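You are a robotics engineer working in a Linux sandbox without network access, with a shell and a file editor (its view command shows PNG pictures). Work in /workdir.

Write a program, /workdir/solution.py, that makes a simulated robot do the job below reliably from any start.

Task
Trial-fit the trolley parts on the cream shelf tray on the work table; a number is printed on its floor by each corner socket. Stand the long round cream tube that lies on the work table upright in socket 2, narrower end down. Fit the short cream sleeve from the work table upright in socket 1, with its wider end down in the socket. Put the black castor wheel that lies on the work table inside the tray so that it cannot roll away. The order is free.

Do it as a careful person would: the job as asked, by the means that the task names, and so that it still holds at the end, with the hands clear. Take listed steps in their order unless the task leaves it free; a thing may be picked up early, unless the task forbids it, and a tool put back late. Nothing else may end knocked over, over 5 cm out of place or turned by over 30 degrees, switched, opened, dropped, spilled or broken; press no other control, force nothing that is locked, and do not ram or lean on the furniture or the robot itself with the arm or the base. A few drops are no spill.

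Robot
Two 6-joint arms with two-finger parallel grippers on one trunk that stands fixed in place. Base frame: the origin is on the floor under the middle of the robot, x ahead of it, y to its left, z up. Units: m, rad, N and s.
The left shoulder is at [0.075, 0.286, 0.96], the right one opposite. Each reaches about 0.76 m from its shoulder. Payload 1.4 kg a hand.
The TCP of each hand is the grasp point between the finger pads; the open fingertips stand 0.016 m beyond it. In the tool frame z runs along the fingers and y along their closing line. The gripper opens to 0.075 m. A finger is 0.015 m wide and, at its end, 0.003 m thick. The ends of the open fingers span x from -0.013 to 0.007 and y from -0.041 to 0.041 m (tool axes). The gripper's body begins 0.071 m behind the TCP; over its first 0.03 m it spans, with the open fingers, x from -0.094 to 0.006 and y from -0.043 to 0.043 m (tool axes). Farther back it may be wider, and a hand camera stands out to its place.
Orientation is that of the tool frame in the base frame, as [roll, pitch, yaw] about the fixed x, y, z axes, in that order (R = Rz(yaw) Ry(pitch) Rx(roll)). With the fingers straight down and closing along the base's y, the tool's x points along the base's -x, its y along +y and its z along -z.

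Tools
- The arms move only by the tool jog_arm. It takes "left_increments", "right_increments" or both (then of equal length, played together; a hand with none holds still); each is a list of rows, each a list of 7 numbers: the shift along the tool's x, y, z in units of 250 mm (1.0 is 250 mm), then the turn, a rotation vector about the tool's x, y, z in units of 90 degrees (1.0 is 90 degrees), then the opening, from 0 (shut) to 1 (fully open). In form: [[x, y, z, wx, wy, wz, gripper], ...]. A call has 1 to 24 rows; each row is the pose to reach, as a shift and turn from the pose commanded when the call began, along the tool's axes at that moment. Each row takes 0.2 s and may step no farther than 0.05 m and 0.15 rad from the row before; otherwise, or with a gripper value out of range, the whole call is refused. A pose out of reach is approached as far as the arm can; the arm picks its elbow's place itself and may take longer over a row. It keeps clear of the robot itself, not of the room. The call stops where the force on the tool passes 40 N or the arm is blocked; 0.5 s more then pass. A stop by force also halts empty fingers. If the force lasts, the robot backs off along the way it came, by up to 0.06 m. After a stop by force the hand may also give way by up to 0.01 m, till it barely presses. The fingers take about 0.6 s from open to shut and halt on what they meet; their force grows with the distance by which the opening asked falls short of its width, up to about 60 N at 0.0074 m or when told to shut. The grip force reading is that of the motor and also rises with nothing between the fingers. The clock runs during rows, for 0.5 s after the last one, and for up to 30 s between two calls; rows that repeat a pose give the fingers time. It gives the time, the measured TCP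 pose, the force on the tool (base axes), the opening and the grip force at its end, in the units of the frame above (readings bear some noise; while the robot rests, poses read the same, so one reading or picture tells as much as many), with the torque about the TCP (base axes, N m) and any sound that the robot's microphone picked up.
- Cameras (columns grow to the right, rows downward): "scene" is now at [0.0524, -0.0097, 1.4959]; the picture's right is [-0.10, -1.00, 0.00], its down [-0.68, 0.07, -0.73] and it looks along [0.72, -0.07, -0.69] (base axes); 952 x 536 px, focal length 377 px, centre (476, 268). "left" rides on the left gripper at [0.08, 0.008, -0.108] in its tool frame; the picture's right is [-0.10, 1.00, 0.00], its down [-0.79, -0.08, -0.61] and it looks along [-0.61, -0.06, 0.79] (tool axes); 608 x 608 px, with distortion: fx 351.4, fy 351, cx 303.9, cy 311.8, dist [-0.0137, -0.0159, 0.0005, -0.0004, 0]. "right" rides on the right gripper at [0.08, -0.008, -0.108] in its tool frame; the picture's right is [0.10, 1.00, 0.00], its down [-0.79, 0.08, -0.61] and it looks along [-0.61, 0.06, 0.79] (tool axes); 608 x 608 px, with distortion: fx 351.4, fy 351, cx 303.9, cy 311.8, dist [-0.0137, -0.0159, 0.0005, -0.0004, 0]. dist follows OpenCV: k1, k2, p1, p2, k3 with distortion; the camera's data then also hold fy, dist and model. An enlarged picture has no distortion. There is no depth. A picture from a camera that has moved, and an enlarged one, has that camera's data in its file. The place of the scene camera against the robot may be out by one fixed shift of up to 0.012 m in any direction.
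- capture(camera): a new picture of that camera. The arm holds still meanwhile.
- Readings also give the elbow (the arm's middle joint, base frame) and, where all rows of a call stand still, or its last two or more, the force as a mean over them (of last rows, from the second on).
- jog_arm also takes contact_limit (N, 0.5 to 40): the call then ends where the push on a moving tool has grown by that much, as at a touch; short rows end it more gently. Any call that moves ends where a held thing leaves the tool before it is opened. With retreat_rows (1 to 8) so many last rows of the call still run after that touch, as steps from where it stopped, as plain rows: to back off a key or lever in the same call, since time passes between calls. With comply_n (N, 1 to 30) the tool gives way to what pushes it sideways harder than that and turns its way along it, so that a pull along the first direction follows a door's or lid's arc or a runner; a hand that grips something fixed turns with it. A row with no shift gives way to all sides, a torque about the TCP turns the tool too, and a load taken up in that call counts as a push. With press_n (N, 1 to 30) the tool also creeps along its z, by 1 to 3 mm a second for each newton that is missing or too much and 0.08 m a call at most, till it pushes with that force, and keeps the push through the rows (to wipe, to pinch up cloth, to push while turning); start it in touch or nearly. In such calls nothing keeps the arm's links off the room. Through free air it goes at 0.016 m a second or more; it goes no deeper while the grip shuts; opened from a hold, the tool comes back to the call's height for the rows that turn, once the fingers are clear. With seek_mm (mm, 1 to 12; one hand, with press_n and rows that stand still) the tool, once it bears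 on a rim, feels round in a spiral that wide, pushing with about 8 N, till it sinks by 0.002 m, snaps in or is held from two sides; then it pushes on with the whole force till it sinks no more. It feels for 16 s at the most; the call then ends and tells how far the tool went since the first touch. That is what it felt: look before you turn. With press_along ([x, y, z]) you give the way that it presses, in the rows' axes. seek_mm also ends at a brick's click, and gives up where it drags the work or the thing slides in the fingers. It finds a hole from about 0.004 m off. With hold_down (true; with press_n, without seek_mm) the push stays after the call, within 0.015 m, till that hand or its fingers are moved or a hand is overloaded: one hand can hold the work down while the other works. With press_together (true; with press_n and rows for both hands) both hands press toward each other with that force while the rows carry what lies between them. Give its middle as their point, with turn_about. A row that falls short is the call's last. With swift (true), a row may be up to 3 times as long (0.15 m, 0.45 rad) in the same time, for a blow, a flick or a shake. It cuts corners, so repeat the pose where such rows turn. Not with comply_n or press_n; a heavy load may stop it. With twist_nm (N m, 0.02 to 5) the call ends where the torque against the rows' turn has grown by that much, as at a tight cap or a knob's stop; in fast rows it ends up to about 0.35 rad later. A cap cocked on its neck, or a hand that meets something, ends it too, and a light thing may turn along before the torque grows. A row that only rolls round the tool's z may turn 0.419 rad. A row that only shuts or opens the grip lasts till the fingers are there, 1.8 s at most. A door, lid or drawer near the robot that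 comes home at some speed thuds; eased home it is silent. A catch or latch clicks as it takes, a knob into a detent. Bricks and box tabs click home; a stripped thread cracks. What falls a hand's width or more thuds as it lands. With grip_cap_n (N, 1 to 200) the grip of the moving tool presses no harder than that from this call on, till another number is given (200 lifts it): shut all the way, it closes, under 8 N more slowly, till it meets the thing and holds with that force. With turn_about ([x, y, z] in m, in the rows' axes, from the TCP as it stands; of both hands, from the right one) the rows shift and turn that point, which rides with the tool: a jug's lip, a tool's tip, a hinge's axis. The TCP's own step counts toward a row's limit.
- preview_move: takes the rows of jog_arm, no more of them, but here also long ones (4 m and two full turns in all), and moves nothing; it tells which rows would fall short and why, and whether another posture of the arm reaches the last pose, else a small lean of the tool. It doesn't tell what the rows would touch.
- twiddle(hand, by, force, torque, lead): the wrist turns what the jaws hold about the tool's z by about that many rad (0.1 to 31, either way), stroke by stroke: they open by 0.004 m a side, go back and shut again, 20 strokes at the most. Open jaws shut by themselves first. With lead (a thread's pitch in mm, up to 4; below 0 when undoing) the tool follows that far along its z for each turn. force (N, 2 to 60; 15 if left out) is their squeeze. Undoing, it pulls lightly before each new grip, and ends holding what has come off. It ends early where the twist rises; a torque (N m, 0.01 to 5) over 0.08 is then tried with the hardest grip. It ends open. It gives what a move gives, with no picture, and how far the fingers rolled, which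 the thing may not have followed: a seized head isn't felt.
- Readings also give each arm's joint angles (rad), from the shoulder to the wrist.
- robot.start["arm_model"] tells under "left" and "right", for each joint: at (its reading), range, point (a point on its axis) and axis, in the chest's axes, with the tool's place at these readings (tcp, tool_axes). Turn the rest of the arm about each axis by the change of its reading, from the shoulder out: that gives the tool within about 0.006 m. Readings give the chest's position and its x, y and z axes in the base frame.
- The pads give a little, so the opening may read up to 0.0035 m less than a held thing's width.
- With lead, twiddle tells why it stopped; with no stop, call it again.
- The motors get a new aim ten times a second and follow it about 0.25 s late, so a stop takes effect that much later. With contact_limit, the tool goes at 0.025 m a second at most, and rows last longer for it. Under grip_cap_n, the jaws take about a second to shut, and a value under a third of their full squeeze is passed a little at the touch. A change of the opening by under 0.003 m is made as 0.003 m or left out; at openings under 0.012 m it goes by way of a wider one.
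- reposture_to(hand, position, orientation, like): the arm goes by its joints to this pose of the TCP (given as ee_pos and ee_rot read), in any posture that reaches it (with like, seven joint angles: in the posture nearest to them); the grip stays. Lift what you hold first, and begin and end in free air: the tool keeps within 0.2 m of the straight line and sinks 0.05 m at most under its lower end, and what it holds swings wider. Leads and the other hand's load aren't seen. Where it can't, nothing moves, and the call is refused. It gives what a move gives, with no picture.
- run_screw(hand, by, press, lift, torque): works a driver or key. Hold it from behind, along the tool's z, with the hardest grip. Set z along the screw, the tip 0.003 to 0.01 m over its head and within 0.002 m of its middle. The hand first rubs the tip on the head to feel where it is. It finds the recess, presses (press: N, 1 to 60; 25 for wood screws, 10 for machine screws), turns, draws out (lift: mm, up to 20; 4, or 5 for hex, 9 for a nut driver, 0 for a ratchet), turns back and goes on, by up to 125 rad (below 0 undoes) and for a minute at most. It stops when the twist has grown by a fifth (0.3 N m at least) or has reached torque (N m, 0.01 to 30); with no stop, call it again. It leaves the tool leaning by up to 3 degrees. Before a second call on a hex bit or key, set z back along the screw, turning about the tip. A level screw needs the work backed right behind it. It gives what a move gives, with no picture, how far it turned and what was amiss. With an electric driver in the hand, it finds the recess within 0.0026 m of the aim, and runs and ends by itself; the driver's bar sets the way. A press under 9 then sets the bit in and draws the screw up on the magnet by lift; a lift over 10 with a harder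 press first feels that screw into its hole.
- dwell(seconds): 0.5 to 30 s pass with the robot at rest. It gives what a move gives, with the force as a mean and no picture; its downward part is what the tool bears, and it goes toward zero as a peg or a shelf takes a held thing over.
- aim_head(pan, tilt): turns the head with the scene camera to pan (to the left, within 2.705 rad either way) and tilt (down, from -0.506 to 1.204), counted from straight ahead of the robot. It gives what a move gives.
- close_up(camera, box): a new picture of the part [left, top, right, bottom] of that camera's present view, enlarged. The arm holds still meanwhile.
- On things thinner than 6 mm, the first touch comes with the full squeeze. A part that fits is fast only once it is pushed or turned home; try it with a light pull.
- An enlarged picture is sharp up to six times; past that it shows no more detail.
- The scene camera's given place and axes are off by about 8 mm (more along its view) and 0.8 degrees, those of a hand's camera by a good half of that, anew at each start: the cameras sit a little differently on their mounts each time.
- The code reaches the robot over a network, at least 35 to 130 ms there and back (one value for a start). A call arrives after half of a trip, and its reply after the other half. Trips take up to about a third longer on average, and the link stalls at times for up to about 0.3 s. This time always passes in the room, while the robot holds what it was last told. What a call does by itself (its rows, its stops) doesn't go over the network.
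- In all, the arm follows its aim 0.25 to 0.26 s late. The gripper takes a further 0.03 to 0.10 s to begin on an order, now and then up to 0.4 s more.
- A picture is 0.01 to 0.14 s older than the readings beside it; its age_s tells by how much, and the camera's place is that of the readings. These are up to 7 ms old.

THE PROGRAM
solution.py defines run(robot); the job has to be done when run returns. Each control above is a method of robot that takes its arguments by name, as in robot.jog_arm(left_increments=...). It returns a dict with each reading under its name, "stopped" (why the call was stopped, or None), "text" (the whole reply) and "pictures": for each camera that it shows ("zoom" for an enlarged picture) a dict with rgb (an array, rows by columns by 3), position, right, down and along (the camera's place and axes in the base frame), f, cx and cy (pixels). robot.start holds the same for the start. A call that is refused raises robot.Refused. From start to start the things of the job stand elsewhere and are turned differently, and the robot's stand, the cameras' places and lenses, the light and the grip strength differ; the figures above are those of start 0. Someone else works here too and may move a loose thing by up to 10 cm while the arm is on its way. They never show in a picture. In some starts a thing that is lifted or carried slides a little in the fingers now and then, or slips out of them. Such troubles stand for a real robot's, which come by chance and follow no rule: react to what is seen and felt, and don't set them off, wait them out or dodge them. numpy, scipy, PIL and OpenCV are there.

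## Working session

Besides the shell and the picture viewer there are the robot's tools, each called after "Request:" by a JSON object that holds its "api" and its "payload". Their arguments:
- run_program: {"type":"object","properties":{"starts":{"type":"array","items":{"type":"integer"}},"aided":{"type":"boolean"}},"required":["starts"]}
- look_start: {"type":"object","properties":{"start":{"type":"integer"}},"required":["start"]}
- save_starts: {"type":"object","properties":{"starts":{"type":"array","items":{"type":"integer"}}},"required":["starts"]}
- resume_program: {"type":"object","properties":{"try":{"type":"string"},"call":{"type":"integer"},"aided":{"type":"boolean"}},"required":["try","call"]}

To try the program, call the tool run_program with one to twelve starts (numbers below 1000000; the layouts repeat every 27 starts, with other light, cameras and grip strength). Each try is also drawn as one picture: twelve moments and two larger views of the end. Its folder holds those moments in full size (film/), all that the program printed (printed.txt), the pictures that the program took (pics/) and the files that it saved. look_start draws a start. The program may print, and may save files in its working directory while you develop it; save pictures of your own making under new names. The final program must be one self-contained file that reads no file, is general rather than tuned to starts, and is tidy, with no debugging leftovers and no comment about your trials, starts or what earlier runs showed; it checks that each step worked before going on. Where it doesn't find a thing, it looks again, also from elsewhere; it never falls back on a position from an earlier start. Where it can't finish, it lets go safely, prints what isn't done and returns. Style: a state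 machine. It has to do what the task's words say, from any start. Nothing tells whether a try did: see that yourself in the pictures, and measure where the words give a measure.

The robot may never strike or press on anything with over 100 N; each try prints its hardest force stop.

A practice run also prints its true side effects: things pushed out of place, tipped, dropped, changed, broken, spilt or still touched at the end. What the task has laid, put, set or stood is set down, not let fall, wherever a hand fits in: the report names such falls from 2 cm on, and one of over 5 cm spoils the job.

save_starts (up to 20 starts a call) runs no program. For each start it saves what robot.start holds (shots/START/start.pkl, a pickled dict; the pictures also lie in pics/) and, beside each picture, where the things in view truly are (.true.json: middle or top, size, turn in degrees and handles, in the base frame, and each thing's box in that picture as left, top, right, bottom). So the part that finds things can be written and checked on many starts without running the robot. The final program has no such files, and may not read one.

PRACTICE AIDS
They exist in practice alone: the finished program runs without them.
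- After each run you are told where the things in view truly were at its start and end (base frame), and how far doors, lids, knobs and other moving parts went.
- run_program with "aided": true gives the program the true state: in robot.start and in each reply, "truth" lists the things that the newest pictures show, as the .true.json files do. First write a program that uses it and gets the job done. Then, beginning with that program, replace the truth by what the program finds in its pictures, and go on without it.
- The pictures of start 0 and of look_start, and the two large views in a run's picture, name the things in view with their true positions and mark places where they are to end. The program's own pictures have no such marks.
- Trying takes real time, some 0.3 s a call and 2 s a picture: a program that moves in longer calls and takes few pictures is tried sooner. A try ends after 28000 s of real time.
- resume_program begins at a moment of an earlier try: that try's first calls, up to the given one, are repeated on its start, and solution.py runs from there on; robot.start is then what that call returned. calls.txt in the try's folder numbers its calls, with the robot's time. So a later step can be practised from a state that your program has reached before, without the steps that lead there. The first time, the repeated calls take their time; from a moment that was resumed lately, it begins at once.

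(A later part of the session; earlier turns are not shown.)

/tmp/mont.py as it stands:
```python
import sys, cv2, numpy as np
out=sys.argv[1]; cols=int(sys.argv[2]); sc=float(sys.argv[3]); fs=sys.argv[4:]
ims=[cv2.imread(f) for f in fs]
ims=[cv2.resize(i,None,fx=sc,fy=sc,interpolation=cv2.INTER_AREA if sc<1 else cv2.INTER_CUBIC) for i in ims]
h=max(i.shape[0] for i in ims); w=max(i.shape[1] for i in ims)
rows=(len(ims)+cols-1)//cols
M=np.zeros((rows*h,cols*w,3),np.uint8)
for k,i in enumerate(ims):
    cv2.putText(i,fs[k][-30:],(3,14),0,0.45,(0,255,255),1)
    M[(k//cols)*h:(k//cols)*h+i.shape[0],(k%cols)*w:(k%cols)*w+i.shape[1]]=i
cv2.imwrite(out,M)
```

```bash
cd /workdir; python3 /tmp/mont.py /tmp/m2.png 2 1 shots/{7,9,12,16,17,24}/pics/000_scene.png; python3 -c "
import json,pickle,numpy as np
for s in range(30):
    d=pickle.load(open(f'shots/{s}/start.pkl','rb'))
    p=d['pictures']
    print(s,d['left_ee_pos'],d['right_ee_pos'],d['head pan, tilt'],d['chest position'],d['chest axes'][0],p['scene']['position'],p['scene']['f'],p['scene']['rgb'].shape,p['left']['f'],p['left']['rgb'].shape, p['left']['dist'][:2])
"; cat shots/24/pics/000_scene.true.json
```

```text
0 [0.2661, 0.0646, 0.997] [0.2253, -0.5037, 0.9961] [-0.098, 0.757] [0.0, 0.0, 0.96] [1.0, -0.0002, 0.0] [ 0.0524 -0.0097  1.4959] 377.1 (536, 952, 3) 351.4 (608, 608, 3) [-0.0137 -0.0159]
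1 [0.3041, 0.1376, 0.9965] [0.2641, -0.4641, 0.9948] [0.274, 0.995] [0.0001, -0.0, 0.96] [1.0, -0.0002, 0.0] [0.0332 0.0223 1.4743] 401.4 (536, 952, 3) 351.4 (608, 608, 3) [-0.0137 -0.0159]
2 [0.2723, 0.0309, 0.9972] [0.3113, -0.2413, 0.9963] [-0.394, 0.997] [0.0001, 0.0, 0.9601] [1.0, -0.0002, 0.0] [ 0.0298 -0.0315  1.4742] 443.7 (536, 952, 3) 351.4 (608, 608, 3) [-0.0137 -0.0159]
3 [0.27, 0.0428, 0.9972] [0.2152, -0.5073, 0.9948] [-0.358, 1.096] [-0.0, 0.0001, 0.9601] [1.0, -0.0002, 0.0] [ 0.023  -0.0258  1.4664] 420.1 (536, 952, 3) 351.4 (608, 608, 3) [-0.0137 -0.0159]
4 [0.2625, 0.0713, 0.997] [0.2464, -0.4797, 1.029] [0.113, 0.88] [-0.0001, -0.0001, 0.96] [1.0, -0.0002, 0.0] [0.0444 0.0103 1.4843] 328.3 (536, 952, 3) 351.4 (608, 608, 3) [-0.0137 -0.0159]
5 [0.3083, 0.1246, 0.9971] [0.2635, -0.4573, 0.9948] [-0.089, 0.824] [-0.0001, 0.0001, 0.9601] [1.0, 0.0, 0.0] [ 0.0484 -0.0085  1.4895] 406.1 (536, 952, 3) 351.4 (608, 608, 3) [-0.0137 -0.0159]
6 [0.3016, 0.1432, 0.9964] [0.2593, -0.4696, 0.9946] [-0.201, 0.805] [-0.0001, -0.0001, 0.9599] [1.0, -0.0002, 0.0] [ 0.048  -0.0191  1.4912] 410.1 (536, 952, 3) 351.4 (608, 608, 3) [-0.0137 -0.0159]
7 [0.2731, 0.0253, 0.998] [0.2213, -0.5039, 0.9974] [-0.511, 1.038] [-0.0, 0.0002, 0.9599] [1.0, -0.0002, 0.0] [ 0.0225 -0.0384  1.4707] 399.6 (536, 952, 3) 351.4 (608, 608, 3) [-0.0137 -0.0159]
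8 [0.2693, 0.0509, 0.9972] [0.2146, -0.5089, 0.9964] [0.005, 1.065] [0.0001, 0.0, 0.9601] [1.0, -0.0002, 0.0] [3.0300e-02 3.0000e-04 1.4687e+00] 375.0 (536, 952, 3) 351.4 (608, 608, 3) [-0.0137 -0.0159]
9 [0.2905, 0.1625, 1.0202] [0.3086, -0.1284, 0.9964] [-0.274, 0.846] [-0.0002, 0.0002, 0.9601] [1.0, -0.0002, 0.0] [ 0.0438 -0.0251  1.4873] 347.2 (536, 952, 3) 351.4 (608, 608, 3) [-0.0137 -0.0159]
10 [0.2578, 0.0918, 0.9961] [0.2876, -0.1672, 1.0183] [-0.387, 0.993] [-0.0, 0.0001, 0.9597] [1.0, -0.0002, 0.0] [ 0.0302 -0.0311  1.4744] 344.2 (536, 952, 3) 351.4 (608, 608, 3) [-0.0137 -0.0159]
11 [0.2569, 0.0885, 0.9966] [0.2596, -0.4649, 0.9932] [-0.185, 0.785] [0.0001, -0.0001, 0.9601] [1.0, -0.0002, 0.0] [ 0.0496 -0.0179  1.4933] 321.2 (536, 952, 3) 351.4 (608, 608, 3) [-0.0137 -0.0159]
12 [0.2584, 0.0911, 0.9966] [0.2475, -0.4764, 1.0251] [-0.077, 1.018] [-0.0001, -0.0001, 0.9601] [1.0, -0.0002, 0.0] [ 0.0341 -0.0062  1.4724] 366.5 (536, 952, 3) 351.4 (608, 608, 3) [-0.0137 -0.0159]
13 [0.2651, 0.0685, 0.9965] [0.3068, -0.1313, 0.9962] [-0.243, 0.948] [-0.0001, 0.0001, 0.9599] [1.0, -0.0002, 0.0] [ 0.0373 -0.0206  1.4782] 362.7 (536, 952, 3) 351.4 (608, 608, 3) [-0.0137 -0.0159]
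14 [0.2904, 0.1604, 0.9964] [0.2717, -0.4527, 0.9942] [-0.161, 0.838] [0.0, 0.0, 0.9601] [1.0, -0.0002, 0.0] [ 0.0465 -0.015   1.4881] 411.5 (536, 952, 3) 351.4 (608, 608, 3) [-0.0137 -0.0159]
15 [0.2882, 0.1664, 0.9966] [0.2723, -0.447, 0.9937] [0.255, 1.03] [0.0, 0.0001, 0.96] [1.0, 0.0, 0.0] [0.0307 0.02   1.4714] 344.3 (536, 952, 3) 351.4 (608, 608, 3) [-0.0137 -0.0159]
16 [0.2759, 0.1879, 1.0188] [0.2842, -0.4291, 0.9929] [-0.016, 1.03] [0.0001, -0.0002, 0.96] [1.0, -0.0002, 0.0] [ 3.3400e-02 -1.3000e-03  1.4715e+00] 343.8 (536, 952, 3) 351.4 (608, 608, 3) [-0.0137 -0.0159]
17 [0.2719, 0.0328, 0.9973] [0.3081, -0.2427, 0.9958] [-0.503, 1.045] [-0.0001, 0.0001, 0.9599] [1.0, -0.0002, 0.0] [ 0.0223 -0.0376  1.4702] 327.9 (536, 952, 3) 351.4 (608, 608, 3) [-0.0137 -0.0159]
18 [0.2643, 0.0713, 0.9967] [0.3015, -0.1514, 0.9996] [-0.328, 0.894] [0.0002, 0.0, 0.9598] [1.0, -0.0002, 0.0] [ 0.0392 -0.029   1.4831] 378.2 (536, 952, 3) 351.4 (608, 608, 3) [-0.0137 -0.0159]
19 [0.2503, 0.1106, 1.0167] [0.3316, -0.2136, 0.9963] [-0.108, 1.045] [0.0, 0.0001, 0.96] [1.0, -0.0002, 0.0] [ 0.0316 -0.0084  1.4703] 331.0 (536, 952, 3) 351.4 (608, 608, 3) [-0.0137 -0.0159]
20 [0.2639, 0.0725, 1.018] [0.249, -0.4845, 0.9952] [0.096, 0.82] [0.0001, -0.0, 0.9599] [1.0, -0.0002, 0.0] [0.0486 0.0091 1.4898] 341.3 (536, 952, 3) 351.4 (608, 608, 3) [-0.0137 -0.0159]
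21 [0.2684, 0.0543, 0.9971] [0.3319, -0.2118, 0.9963] [-0.215, 0.941] [0.0, -0.0, 0.9602] [1.0, -0.0002, 0.0] [ 0.0385 -0.0185  1.4788] 376.9 (536, 952, 3) 351.4 (608, 608, 3) [-0.0137 -0.0159]
22 [0.2551, 0.0942, 1.0271] [0.244, -0.4834, 0.994] [-0.068, 1.03] [-0.0001, -0.0001, 0.9601] [1.0, -0.0002, 0.0] [ 0.0332 -0.0054  1.4714] 372.7 (536, 952, 3) 351.4 (608, 608, 3) [-0.0137 -0.0159]
23 [0.2614, 0.0804, 0.9966] [0.25, -0.4783, 0.9945] [-0.22, 1.065] [-0.0001, 0.0, 0.9599] [1.0, -0.0002, 0.0] [ 0.0286 -0.0166  1.4687] 394.4 (536, 952, 3) 351.4 (608, 608, 3) [-0.0137 -0.0159]
24 [0.2478, 0.3476, 1.0201] [0.3958, -0.3024, 0.8846] [0.295, 0.97] [0.0, -0.0001, 0.9601] [1.0, 0.0, 0.0] [0.0346 0.0244 1.4764] 331.6 (536, 952, 3) 351.4 (608, 608, 3) [-0.0137 -0.0159]
25 [0.304, 0.1351, 0.9965] [0.2574, -0.4691, 0.9948] [0.131, 0.826] [-0.0, 0.0, 0.96] [1.0, -0.0002, 0.0] [0.0478 0.0124 1.4892] 373.1 (536, 952, 3) 351.4 (608, 608, 3) [-0.0137 -0.0159]
26 [0.2963, 0.1537, 0.9965] [0.2625, -0.4662, 0.9953] [-0.173, 1.091] [-0.0001, 0.0, 0.96] [1.0, -0.0002, 0.0] [ 0.027  -0.0127  1.4667] 360.2 (536, 952, 3) 351.4 (608, 608, 3) [-0.0137 -0.0159]
27 [0.2631, 0.0761, 0.9968] [0.2241, -0.5006, 1.0271] [-0.227, 0.826] [0.0, -0.0001, 0.9598] [1.0, -0.0002, 0.0] [ 0.0463 -0.0212  1.4893] 426.6 (536, 952, 3) 351.4 (608, 608, 3) [-0.0137 -0.0159]
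28 [0.2986, 0.1469, 0.9968] [0.2642, -0.4644, 0.9948] [0.07, 0.894] [0.0001, 0.0, 0.96] [1.0, -0.0002, 0.0] [0.0438 0.0063 1.483 ] 407.8 (536, 952, 3) 351.4 (608, 608, 3) [-0.0137 -0.0159]
29 [0.2665, 0.064, 0.9968] [0.2103, -0.5114, 0.9958] [-0.389, 1.009] [-0.0001, 0.0001, 0.9601] [1.0, -0.0002, 0.0] [ 0.029  -0.0308  1.4731] 324.9 (536, 952, 3) 351.4 (608, 608, 3) [-0.0137 -0.0159]
{"time_s": 0.0, "things": [{"name": "trolley post", "centre": [0.652, -0.013, 0.777], "size": [0.035, 0.035, 0.34], "yaw": -79.0, "tilt": 90, "foot_top_z": [0.757, 0.797], "box": [546, 190, 563, 295]}, {"name": "castor", "centre": [0.552, -0.133, 0.768], "size": [0.018, 0.018, 0.02], "yaw": -175.0, "tilt": 117, "foot_top_z": [0.753, 0.783], "box": [590, 276, 599, 284]}, {"name": "shelf tray", "top": [0.506, 0.363, 0.771], "size": [0.29, 0.456], "yaw": 125.0}, {"name": "short sleeve", "centre": [0.158, 0.519, 0.787], "size": [0.031, 0.031, 0.054], "yaw": 129.0, "tilt": 0, "foot_top_z": [0.76, 0.814], "box": [255, 340, 282, 362]}, {"name": "shelf tray socket number 1", "top": [0.805, 0.37, 0.785], "size": [0.034, 0.034], "yaw": 125.0}, {"name": "castor wheel", "centre": [0.548, -0.162, 0.799], "moves": "turns", "axis": [0.1, 0.49, 0.87], "pivot": [0.547, -0.168, 0.789], "now": 57.9, "shut_open": [0.0, 360.0], "box": [599, 269, 621, 287]}, {"name": "castor wheel", "centre": [0.545, -0.174, 0.778], "moves": "turns", "axis": [0.1, 0.49, 0.87], "pivot": [0.547, -0.168, 0.789], "now": 58.6, "shut_open": [0.0, 360.0], "box": [612, 281, 622, 294]}, {"name": "castor swivel", "centre": [0.547, -0.159, 0.784], "moves": "turns", "axis": [-0.24, 0.86, -0.46], "pivot": [0.554, -0.142, 0.773], "now": -8.3, "shut_open": [0.0, 360.0], "box": [597, 269, 621, 294]}, {"name": "shelf tray", "centre": [0.506, 0.363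, 0.783], "size": [0.372, 0.542, 0.045], "yaw": 125.0, "tilt": 0, "foot_top_z": [0.76, 0.805], "box": [325, 164, 504, 365]}]}
```

View /tmp/m2.png

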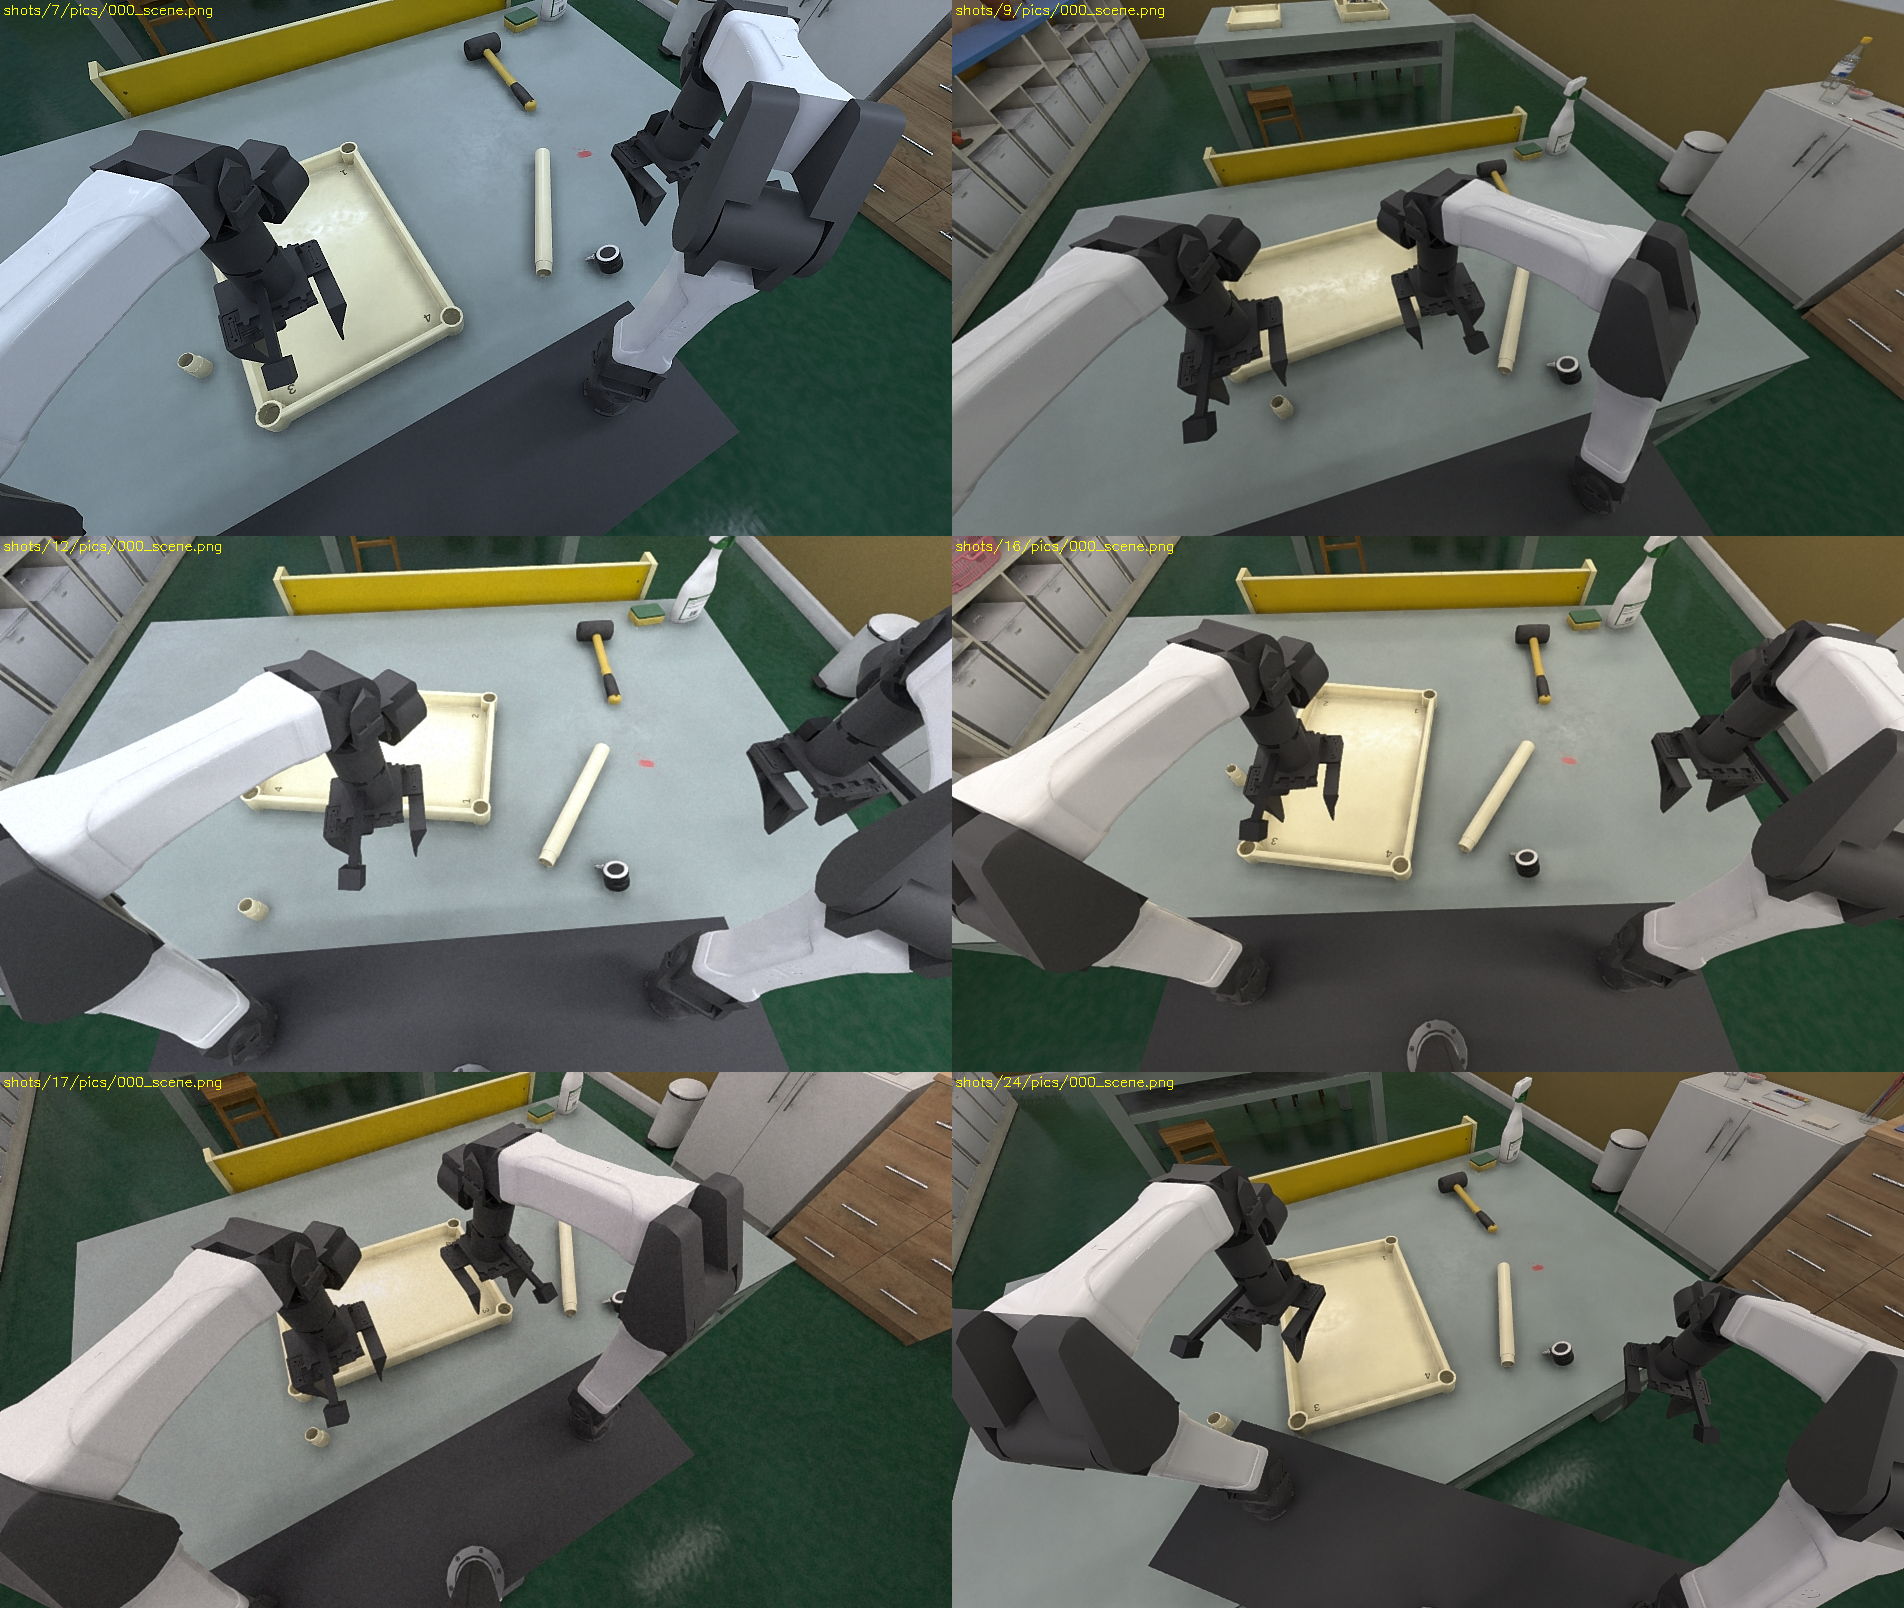

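```bash
mkdir -p /workdir/dev && cd /workdir/dev && cat > kin.py <<'E'
import numpy as np
from scipy.spatial.transform import Rotation

BASE = {"left": np.array([0.06, 0.3, 0.96]), "right": np.array([0.06, -0.3, 0.96])}
SIDE = {"left": -1.0, "right": 1.0}
SHOULDER, UPPER, FORE, FORE_BEND = 0.02, 0.264, 0.2523, 0.2402
WRIST, HAND, HAND_OFFSET = 0.0740, 0.1668, 0.0440
def rot(axis, a):
    c, s = np.cos(a), np.sin(a)
    if axis == "x": return np.array([[1, 0, 0], [0, c, -s], [0, s, c]])
    if axis == "y": return np.array([[c, 0, s], [0, 1, 0], [-s, 0, c]])
    return np.array([[c, -s, 0], [s, c, 0], [0, 0, 1]])
def fk(hand, q, s6=None):
    q1,q2,_,q4,q5,q6,q7=q
    s=SIDE[hand]
    A=rot('z',s*q1)
    sh=BASE[hand]+A@[SHOULDER,0,0]
    el=sh+A@rot('y',q2)@[0,0,UPPER]
    wr=el+A@rot('y',q2+q4-FORE_BEND)@[0,0,FORE]
    B=A@rot('y',q2+q4+q5)
    w2=wr+B@[0,0,WRIST]
    R=B@rot('x',s*(q6-np.pi/2))@rot('z',s*q7)
    return w2+R@[HAND_OFFSET,0,HAND],R,el,wr,w2
if __name__=='__main__':
    import pickle
    for st in [0,1,2,9,24]:
        d=pickle.load(open(f'../shots/{st}/start.pkl','rb'))
        for h in BASE:
            m=d['arm_model'][h]
            p,R,el,*_=fk(h,m['at'])
            Rm=Rotation.from_euler('xyz',d[h+'_ee_rot']).as_matrix()
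            print(st,h,np.round(m['at'],2),np.round((p-d[h+'_ee_pos'])*1000,1),np.round(Rotation.from_matrix(R.T@Rm).as_rotvec(degrees=True),2),np.round((el-d[h+'_elbow'])*1000,1), np.round((p-np.array(m['tcp'])-[0,0,.96])*1000,1))
E
python3 kin.py
```

```text
0 left [0.76 0.27 0.   1.45 1.42 1.58 0.75] [ 0.   0.  -0.5] [-0.08  0.01  0.07] [-0.1 -0.5  0.4] [ 0.  -0.1 -0.4]
0 right [-0.77  0.07  0.    1.69  1.38  1.58 -0.76] [-0.1  0.  -0.6] [-0.    0.01 -0.  ] [ 0.4 -0.2  0.2] [ 0.  -0.1 -0.5]
1 left [0.51 0.22 0.   1.51 1.41 1.57 0.51] [-0.1  0.1 -0.3] [ 0.05 -0.06 -0.02] [-0.7  0.4  0.4] [ 0.  -0.  -0.5]
1 right [-0.58  0.09  0.    1.67  1.37  1.58 -0.58] [ 0.1 -0.  -0.5] [-0.01  0.04  0.02] [-0.  -0.2 -0.1] [-0.  -0.  -0.5]
2 left [0.81 0.39 0.   1.29 1.46 1.58 0.81] [-0.  -0.  -0.6] [-0.01 -0.02 -0.04] [-0.5 -0.2  0.4] [ 0.1 -0.  -0.5]
2 right [0.19 0.11 0.   1.64 1.39 1.56 0.19] [-0.2  0.1 -0.6] [ 0.02  0.01 -0.  ] [0.3 0.6 0.4] [ 0.1  0.1 -0.5]
9 left [0.46 0.14 0.   1.51 1.49 1.56 0.46] [-0.1  0.  -0.5] [-0.03 -0.01 -0.04] [-0.2  0.1  0.4] [ 0.1  0.  -0.5]
9 right [0.53 0.26 0.   1.47 1.41 1.58 0.53] [ 0.1  0.3 -0.4] [ 0.06 -0.04  0.05] [ 0.1 -0.4  0.2] [ 0.   0.1 -0.5]
24 left [-0.2  -0.13  0.    1.78  1.48  1.58 -0.21] [-0.1  0.  -0.7] [ 0.05 -0.02 -0.  ] [ 0.2  0.3 -0.1] [ 0.   0.  -0.5]
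24 right [-0.    0.47  0.    1.63  1.05  1.58 -0.  ] [ 0.2  0.1 -0.5] [0.09 0.03 0.07] [-0.3 -0.5 -0.1] [-0.   0.1 -0.5]
```

```bash
cd /workdir/dev && cat > xlib.py <<'E'
import numpy as np, cv2, time, pickle, os
from scipy.spatial.transform import Rotation
BASE = {"left": np.array([0.06, 0.3, 0.96]), "right": np.array([0.06, -0.3, 0.96])}
SIDE = {"left": -1.0, "right": 1.0}
SHOULDER, UPPER, FORE, FORE_BEND = 0.02, 0.264, 0.2523, 0.2402
WRIST, HAND, HAND_OFFSET = 0.0740, 0.1663, 0.0440
LO=np.array([-2.583,-1.536,0.035,-1.536,0.035,-2.059]); HI=np.array([3.019,2.059,3.054,1.536,3.107,2.059])
def rot(axis, a):
    c, s = np.cos(a), np.sin(a)
    if axis == "x": return np.array([[1, 0, 0], [0, c, -s], [0, s, c]])
    if axis == "y": return np.array([[c, 0, s], [0, 1, 0], [-s, 0, c]])
    return np.array([[c, -s, 0], [s, c, 0], [0, 0, 1]])
def fk(hand, q):
    q1,q2,q4,q5,q6,q7=q
    s=SIDE[hand]
    A=rot('z',s*q1)
    sh=BASE[hand]+A@[SHOULDER,0,0]
    el=sh+A@rot('y',q2)@[0,0,UPPER]
    wr=el+A@rot('y',q2+q4-FORE_BEND)@[0,0,FORE]
    B=A@rot('y',q2+q4+q5)
    w2=wr+B@[0,0,WRIST]
    R=B@rot('x',s*(q6-np.pi/2))@rot('z',s*q7)
    return w2+R@[HAND_OFFSET,0,HAND],R
def ik(hand,p,R):
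    s=SIDE[hand]
    w=p-R@[HAND_OFFSET,0,HAND]-BASE[hand]
    az=np.arctan2(w[1],w[0])
    M=rot('z',-az)@R
    pitch=np.arctan2(M[0,2],M[2,2])%(2*np.pi)
    yaw=-np.arcsin(np.clip(M[1,2],-1,1))
    roll=np.arctan2(M[1,0],M[1,1])
    r=np.hypot(w[0],w[1])-SHOULDER-WRIST*np.sin(pitch); z=w[2]-WRIST*np.cos(pitch)
    c=(r*r+z*z-UPPER**2-FORE**2)/(2*UPPER*FORE)
    if abs(c)>1: return None
    e=np.arccos(c)
    q2=np.arctan2(r,z)-np.arctan2(FORE*np.sin(e),UPPER+FORE*c)
    q4=e+FORE_BEND
    q=np.array([s*az,q2,q4,pitch-q2-q4,np.pi/2+s*yaw,s*roll])
    if (q<LO).any() or (q>HI).any(): return None
    return q
def tool(az,tilt):
    """fingers leaning by tilt from straight down toward azimuth az, closing line level"""
    return rot('z',az)@rot('y',np.pi-tilt)
def project(pic,P):
    d=np.asarray(P,float)-pic['position']
    z=d@pic['along']
    return np.stack([pic['cx']+pic['f']*(d@pic['right'])/z,pic['cy']+pic.get('fy',pic['f'])*(d@pic['down'])/z],-1)
class X:
    def __init__(s,robot):
        s.r=robot; s.last=robot.start; s.n=0; s.log=[]
        s.cmd={h:s.pose(h) for h in BASE}; s.grip={h:min(1,s.last[h+'_width']/0.075) for h in BASE}
    def pose(s,h):
        return np.array(s.last[h+'_ee_pos']),Rotation.from_euler('xyz',s.last[h+'_ee_rot']).as_matrix()
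    def q(s,h): return np.delete(s.last[h+'_joint angles'],2)
    def call(s,name,**k):
        r=getattr(s.r,name)(**k)
        if 'left_ee_pos' in r: s.last=r
        return r
    def rows(s,h,poses,grip=None):
        p0,R0=s.cmd[h]
        if grip is not None: s.grip[h]=grip
        return [[*(R0.T@(p-p0)/0.25),*(Rotation.from_matrix(R0.T@R).as_rotvec()/(np.pi/2)),s.grip[h]] for p,R in poses]
    def play(s,h,poses,grip=None,**k):
        for i in range(0,len(poses),24):
            ch=poses[i:i+24]
            r=s.call('jog_arm',**{h+'_increments':[[float(v) for v in row] for row in s.rows(h,ch,grip)]},**k)
            s.cmd[h]=ch[-1]
            if r['stopped']:
                print('STOPPED',r['stopped']); s.cmd[h]=s.pose(h); break
        return r
    def line(s,h,p,R=None,step=0.03,turn=0.1,**k):
        p0,R0=s.cmd[h]; p=np.array(p,float)
        if R is None: R=R0
        rv=Rotation.from_matrix(R0.T@R).as_rotvec()
        n=int(max(1,np.ceil(np.linalg.norm(p-p0)/step),np.ceil(np.linalg.norm(rv)/turn)))
        return s.play(h,[(p0+(p-p0)*t,R0@Rotation.from_rotvec(rv*t).as_matrix()) for t in np.arange(1,n+1)/n],**k)
    def joints(s,h,q,**k):
        q0=ik(h,*s.cmd[h])
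        if q0 is None: q0=s.q(h)
        for n in range(1,200):
            P=[s.cmd[h]]+[fk(h,q0+(q-q0)*t) for t in np.arange(1,n+1)/n]
            if all(np.linalg.norm(a[0]-b[0])<0.04 and Rotation.from_matrix(a[1].T@b[1]).magnitude()<0.12 for a,b in zip(P,P[1:])): break
        return s.play(h,P[1:],**k)
    def go(s,h,p,R,**k):
        q=ik(h,np.array(p,float),R)
        assert q is not None,('no ik',h,p)
        return s.joints(h,q,**k)
    def park(s,h):
        az=-SIDE[h]*1.45
        return s.go(h,BASE[h]+rot('z',az)@[0.3,0,0.08],tool(az,0.2))
    def zoom(s,cam,P,half,pic=None):
        u=project(pic,P)
        H,W=pic['rgb'].shape[:2]
        hw=half*W/H
        u=np.clip(u,[hw,half],[W-hw,H-half])
        return s.call('close_up',camera=cam,box=[int(u[0]-hw),int(u[1]-half),int(u[0]+hw),int(u[1]+half)])
def truth(r,name):
    return [t for t in r.get('truth',[]) if t['name']==name]
E
cat > x1.py <<'E'
def run(robot):
    x=X(robot)
    print(robot.start.keys(), os.getcwd(), os.listdir('.'))
    r=x.park('left'); print(r['text']); print(r.keys(), r['pictures'].keys())
    r=x.park('right')
    r=x.call('aim_head',pan=0.0,tilt=0.95); print(r['text'],r['pictures'].keys())
    r=x.call('capture',camera='scene'); print(r['text'],r.keys()); pic=r['pictures']['scene']; print(r['truth'])
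    T=r
    for n in ['short sleeve','castor','trolley post','shelf tray socket number 1','shelf tray socket number 2']:
        t=truth(T,n)[0]
        z=x.zoom('scene',t.get('centre',t.get('top')),45 if n!='trolley post' else 80,pic)
        print(n,z['text'],{k:(v if k!='rgb' else v.shape) for k,v in z['pictures']['zoom'].items()})
    for h,n in [('left','short sleeve'),('right','castor')]:
        c=np.array(truth(T,n)[0]['centre']); d=c-BASE[h]; az=np.arctan2(d[1],d[0])
        for tilt,up in [(0.3,0.1),(0.8,0.05)]:
            R=tool(az,tilt)
            r=x.go(h,c+[0,0,up]-0.03*R[:,2],R)
            r=x.call('capture',camera=h); pic=r['pictures'][h]
            x.zoom(h,c,90,pic)
        x.park(h)
E
cat xlib.py x1.py > ../solution.py; python3 -c "
from xlib import *
for h in BASE:
  for i in range(2000):
    q=np.random.uniform(LO,HI); p,R=fk(h,q); q2=ik(h,p,R)
    if q2 is not None: assert np.allclose(fk(h,q2)[0],p) and np.allclose(fk(h,q2)[1],R)
  az=-SIDE[h]*1.45
  print(ik(h,BASE[h]+rot('z',az)@[0.3,0,0.08],tool(az,0.2)))
"
```

```text
[-1.45000000e+00  1.17062636e-01  1.44541323e+00  1.37911679e+00
  1.57079633e+00  8.87122739e-18]
[-1.45000000e+00  1.17062636e-01  1.44541323e+00  1.37911679e+00
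  1.57079633e+00  8.87122739e-18]
```

Request:
{"api": "run_program", "payload": {"starts": [1], "aided": true}}

```text
start 1: the program ran to its end; ended at 27 s after 23 calls; force stops 0; side effects: none; picture: runs/003_start1/film.png
truly, at the start (base frame, m): trolley post middle [0.552, -0.271, 0.777], turned -124.0 degrees; shelf tray socket number 2 top [0.402, -0.105, 0.785], turned -85.0 degrees; castor middle [0.396, -0.285, 0.768], turned 140.0 degrees; shelf tray top [0.635, 0.083, 0.771], turned -85.0 degrees; short sleeve middle [0.338, 0.423, 0.787], turned 175.0 degrees; shelf tray socket number 1 top [0.37, 0.223, 0.785], turned -85.0 degrees; castor wheel middle [0.373, -0.302, 0.799], turned to 57.9 degrees (shut 0.0, open 360.0); castor wheel middle [0.363, -0.309, 0.778], turned to 58.6 degrees (shut 0.0, open 360.0); castor swivel middle [0.374, -0.3, 0.784], turned to -8.3 degrees (shut 0.0, open 360.0); shelf tray middle [0.635, 0.083, 0.783], turned -85.0 degrees
truly, at the end (base frame, m): trolley post middle [0.61, -0.311, 0.778], turned -124.0 degrees; shelf tray socket number 2 top [0.402, -0.105, 0.785], turned -85.0 degrees; castor middle [0.396, -0.285, 0.768], turned 140.0 degrees; shelf tray top [0.635, 0.083, 0.771], turned -85.0 degrees; short sleeve middle [0.338, 0.423, 0.787], turned 175.0 degrees; shelf tray socket number 1 top [0.37, 0.223, 0.785], turned -85.0 degrees
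truly, parts that move: castor wheel turns from 0 (shut) to 360 (open) degrees: 57.9 at the start, 57.9 to 58.6 on the way, 58.6 at the end; castor swivel turns from 0 (shut) to 360 (open) degrees: -8.3 at the start, -8.3 to -8.3 on the way, -8.3 at the end
th', 'pictures'])
[{'name': 'trolley post', 'centre': [0.552, -0.271, 0.777], 'size': [0.035, 0.035, 0.34], 'yaw': -124.0, 'tilt': 90, 'foot_top_z': [0.757, 0.797]}, {'name': 'shelf tray socket number 2', 'top': [0.402, -0.105, 0.785], 'size': [0.034, 0.034], 'yaw': -85.0}, {'name': 'castor', 'centre': [0.396, -0.285, 0.768], 'size': [0.018, 0.018, 0.02], 'yaw': 140.0, 'tilt': 117, 'foot_top_z': [0.753, 0.783]}, {'name': 'shelf tray', 'top': [0.635, 0.083, 0.771], 'size': [0.29, 0.456], 'yaw': -85.0}, {'name': 'short sleeve', 'centre': [0.338, 0.423, 0.787], 'size': [0.031, 0.031, 0.054], 'yaw': 175.0, 'tilt': 0, 'foot_top_z': [0.76, 0.814]}, {'name': 'shelf tray socket number 1', 'top': [0.37, 0.223, 0.785], 'size': [0.034, 0.034], 'yaw': -85.0}]
short sleeve 5.95 times; it has an f, cx and cy of its own {'position': array([3.9800e-02, 1.0000e-04, 1.4781e+00]), 'right': array([ 0.001, -1.   ,  0.   ]), 'down': array([-8.132e-01, -8.000e-04, -5.820e-01]), 'along': array([ 5.820e-01,  6.000e-04, -8.132e-01]), 'f': 2388.3, 'cx': 1850.5, 'cy': -243.7, 'age_s': 0.027, 'rgb': (536, 952, 3)}
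castor 5.96 times; it has an f, cx and cy of its own {'position': array([3.9800e-02, 1.0000e-04, 1.4781e+00]), 'right': array([ 0.001, -1.   ,  0.   ]), 'down': array([-8.132e-01, -8.000e-04, -5.820e-01]), 'along': array([ 5.820e-01,  6.000e-04, -8.132e-01]), 'f': 2390.5, 'cx': -390.5, 'cy': -107.2, 'age_s': 0.017, 'rgb': (536, 952, 3)}
trolley post 3.35 times; it has an f, cx and cy of its own {'position': array([3.9800e-02, 1.0000e-04, 1.4781e+00]), 'right': array([ 0.001, -1.   ,  0.   ]), 'down': array([-8.132e-01, -8.000e-04, -5.820e-01]), 'along': array([ 5.820e-01,  6.000e-04, -8.132e-01]), 'f': 1344.7, 'cx': 57.2, 'cy': 281.4, 'age_s': 0.031, 'rgb': (536, 952, 3)}
shelf tray socket number 1 5.95 times; it has an f, cx and cy of its own {'position': array([3.9800e-02, 1.0000e-04, 1.4781e+00]), 'right': array([ 0.001, -1.   ,  0.   ]), 'down': array([-8.132e-01, -8.000e-04, -5.820e-01]), 'along': array([ 5.820e-01,  6.000e-04, -8.132e-01]), 'f': 2388.3, 'cx': 1184.1, 'cy': -154.4, 'age_s': 0.025, 'rgb': (536, 952, 3)}
shelf tray socket number 2 5.95 times; it has an f, cx and cy of its own {'position': array([3.9800e-02, 1.0000e-04, 1.4781e+00]), 'right': array([ 0.001, -1.   ,  0.   ]), 'down': array([-8.132e-01, -8.000e-04, -5.820e-01]), 'along': array([ 5.820e-01,  6.000e-04, -8.132e-01]), 'f': 2388.3, 'cx': 154.7, 'cy': -65.2, 'age_s': 0.042, 'rgb': (536, 952, 3)}
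```

```bash
cd /workdir/runs/003_start1; ls . pics film; head -c 3000 printed.txt; cat calls.txt | cut -c1-150
```

```text
.:
calls.txt
film
film.png
pics
printed.txt
solution.py

film:
00_0s.png
01_7s.png
02_7s.png
03_9s.png
04_9s.png
05_14s.png
06_14s.png
07_21s.png
08_21s.png
09_27s.png
10_27s.png
11_27s.png

pics:
000_left.json
000_left.png
000_right.json
000_right.png
000_scene.json
000_scene.png
005_scene.json
005_scene.png
006_zoom.json
006_zoom.png
007_zoom.json
007_zoom.png
008_zoom.json
008_zoom.png
009_zoom.json
009_zoom.png
010_zoom.json
010_zoom.png
012_left.json
012_left.png
013_zoom.json
013_zoom.png
016_left.json
016_left.png
017_zoom.json
017_zoom.png
021_right.json
021_right.png
022_zoom.json
022_zoom.png
024_right.json
024_right.png
025_zoom.json
025_zoom.png
dict_keys(['stopped', 'text', 't', 'left_ee_pos', 'left_ee_rot', 'left_contact_force', 'left_ft_torque', 'left_width', 'left_gripper_force', 'left_joint angles', 'left_elbow', 'right_ee_pos', 'right_ee_rot', 'right_contact_force', 'right_ft_torque', 'right_width', 'right_gripper_force', 'right_joint angles', 'right_elbow', 'chest position', 'chest axes', 'head pan, tilt', 'truth', 'pictures', 'arm_model']) /workdir/runs/003_start1 ['.link', 'solution.py', 'printed.txt', 'pics']
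t: 3.9
left_ee_pos: [0.0965, 0.5978, 1.0342]
left_ee_rot: [3.14, 0.183, -1.69]
left_contact_force: [1.0, 2.9, 0.9]
left_ft_torque: [-0.09, -0.01, 0.05]
left_width: 0.075
left_gripper_force: 0.1
left_joint angles: [-1.447, 0.127, 0.0, 1.456, 1.374, 1.574, 0.003]
left_elbow: [0.067, 0.3531, 1.2219]
right_ee_pos: [0.2643, -0.464, 0.9947]
right_ee_rot: [-3.131, 0.0, 3.14]
right_contact_force: [-0.4, 0.9, 0.6]
right_ft_torque: [-0.01, 0.03, 0.04]
right_width: 0.075
right_gripper_force: 0.0
right_joint angles: [-0.579, 0.091, 0.0, 1.672, 1.372, 1.58, -0.576]
right_elbow: [0.0969, -0.3239, 1.223]
left joints allow a turn about the tool's z of: [2.094, -2.094]
chest position: [0.0001, -0.0, 0.96]
chest axes: [[1.0, 0.0, 0.0], [0.0, 1.0, 0.0], [0.0, 0.0, 1.0]]
head pan, tilt: [0.274, 0.995]
dict_keys(['stopped', 'text', 't', 'left_ee_pos', 'left_ee_rot', 'left_contact_force', 'left_ft_torque', 'left_width', 'left_gripper_force', 'left_joint angles', 'left_elbow', 'right_ee_pos', 'right_ee_rot', 'right_contact_force', 'right_ft_torque', 'right_width', 'right_gripper_force', 'right_joint angles', 'right_elbow', "left joints allow a turn about the tool's z of", 'chest position', 'chest axes', 'head pan, tilt', 'truth', 'pictures']) dict_keys([])
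t: 8.4
left_ee_pos: [0.0964, 0.5979, 1.0344]
left_ee_rot: [3.138, 0.183, -1.69]
left_contact_force: [0.2, 0.8, -1.0]
left_ft_torque: [-0.01, 0.04, 0.01]
left_width: 0.075
left_gripper_force: 0.1
left_joint angles: [-1.447, 0.127, 0.0, 1.456, 1.374, 1.574, 0.005]
left_elbow: [0.067, 0.3531, 1.2219]
right_ee_pos: [0.097, -0.5952, 1.0375]
right_ee_rot: [-3.136, 0.193, 1.703]
right_contact_force: [0.0, 2.6, -2.6]
right_ft_torque: [0.01, -0.03, -0.01]
right_width: 0.075
right_gripper_force: 0.0
right_joint angles: [-1.443, 0.11, 0.0, 1.463, 1.374, 1.576, -0.003]
right_elbow: [0.0659, -0.3489, 1.222]
chest position: [0.0001, -0.0, 0.96]
chest axes: [[1.0, 0.0, 0.0], [0.0, 1.0, 0.0], [0.0, 0.0, 1.0]]
head pan, tilt: [0.002, 0.949] dict_keys([])
taken dict_keys(['stopped', 'text', 'taken', 'truth', 'pictures'])
[{'name': 'trolley post', 'centre': [0.552, -0.271, 0.777], 'size': [0.035, 0.035, 0.34], 'yaw': -124.0, 'tilt': 90, 'foot_top_z': [0.757, 0.797]}, {'name': 'shelf tray socket number 2', 'top': [0.402, -0.105, 0.785], 'size': [0.034, 0.034], 'yaw': -85.0}, {'name': 'castor', 'centre': [0.396, -0.285, 0.768], 'size': [0.018, 0.018, 0.02], 'yaw': 140.0, 'tilt': 117, 'foot_top_z': [0.753, 0.783]}, {'name': 'shelf tray', 'top': [0.635, 0.083, 0.7711 3.9 s jog_arm
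2 7.1 s jog_arm
3 8.4 s aim_head
4 8.6 s capture
5 8.9 s close_up
6 9.1 s close_up
7 9.3 s close_up
8 9.5 s close_up
9 9.8 s close_up
10 12.2 s jog_arm
11 12.4 s capture
12 12.6 s close_up
13 14.3 s jog_arm
14 14.5 s capture
15 14.6 s close_up
16 17.3 s jog_arm
17 20.7 s jog_arm
18 20.8 s capture
19 21.0 s close_up
20 22.6 s jog_arm
21 22.8 s capture
22 23.0 s close_up
23 26.7 s jog_arm
```

```bash
cd /workdir/runs/003_start1/pics; python3 /tmp/mont.py /tmp/m1.png 2 1 005_scene.png 006_zoom.png 007_zoom.png 008_zoom.png 009_zoom.png 010_zoom.png; python3 /tmp/mont.py /tmp/m2.png 4 0.8 012_left.png 013_zoom.png 016_left.png 017_zoom.png 021_right.png 022_zoom.png 024_right.png 025_zoom.png
```

```text
(no output)
```

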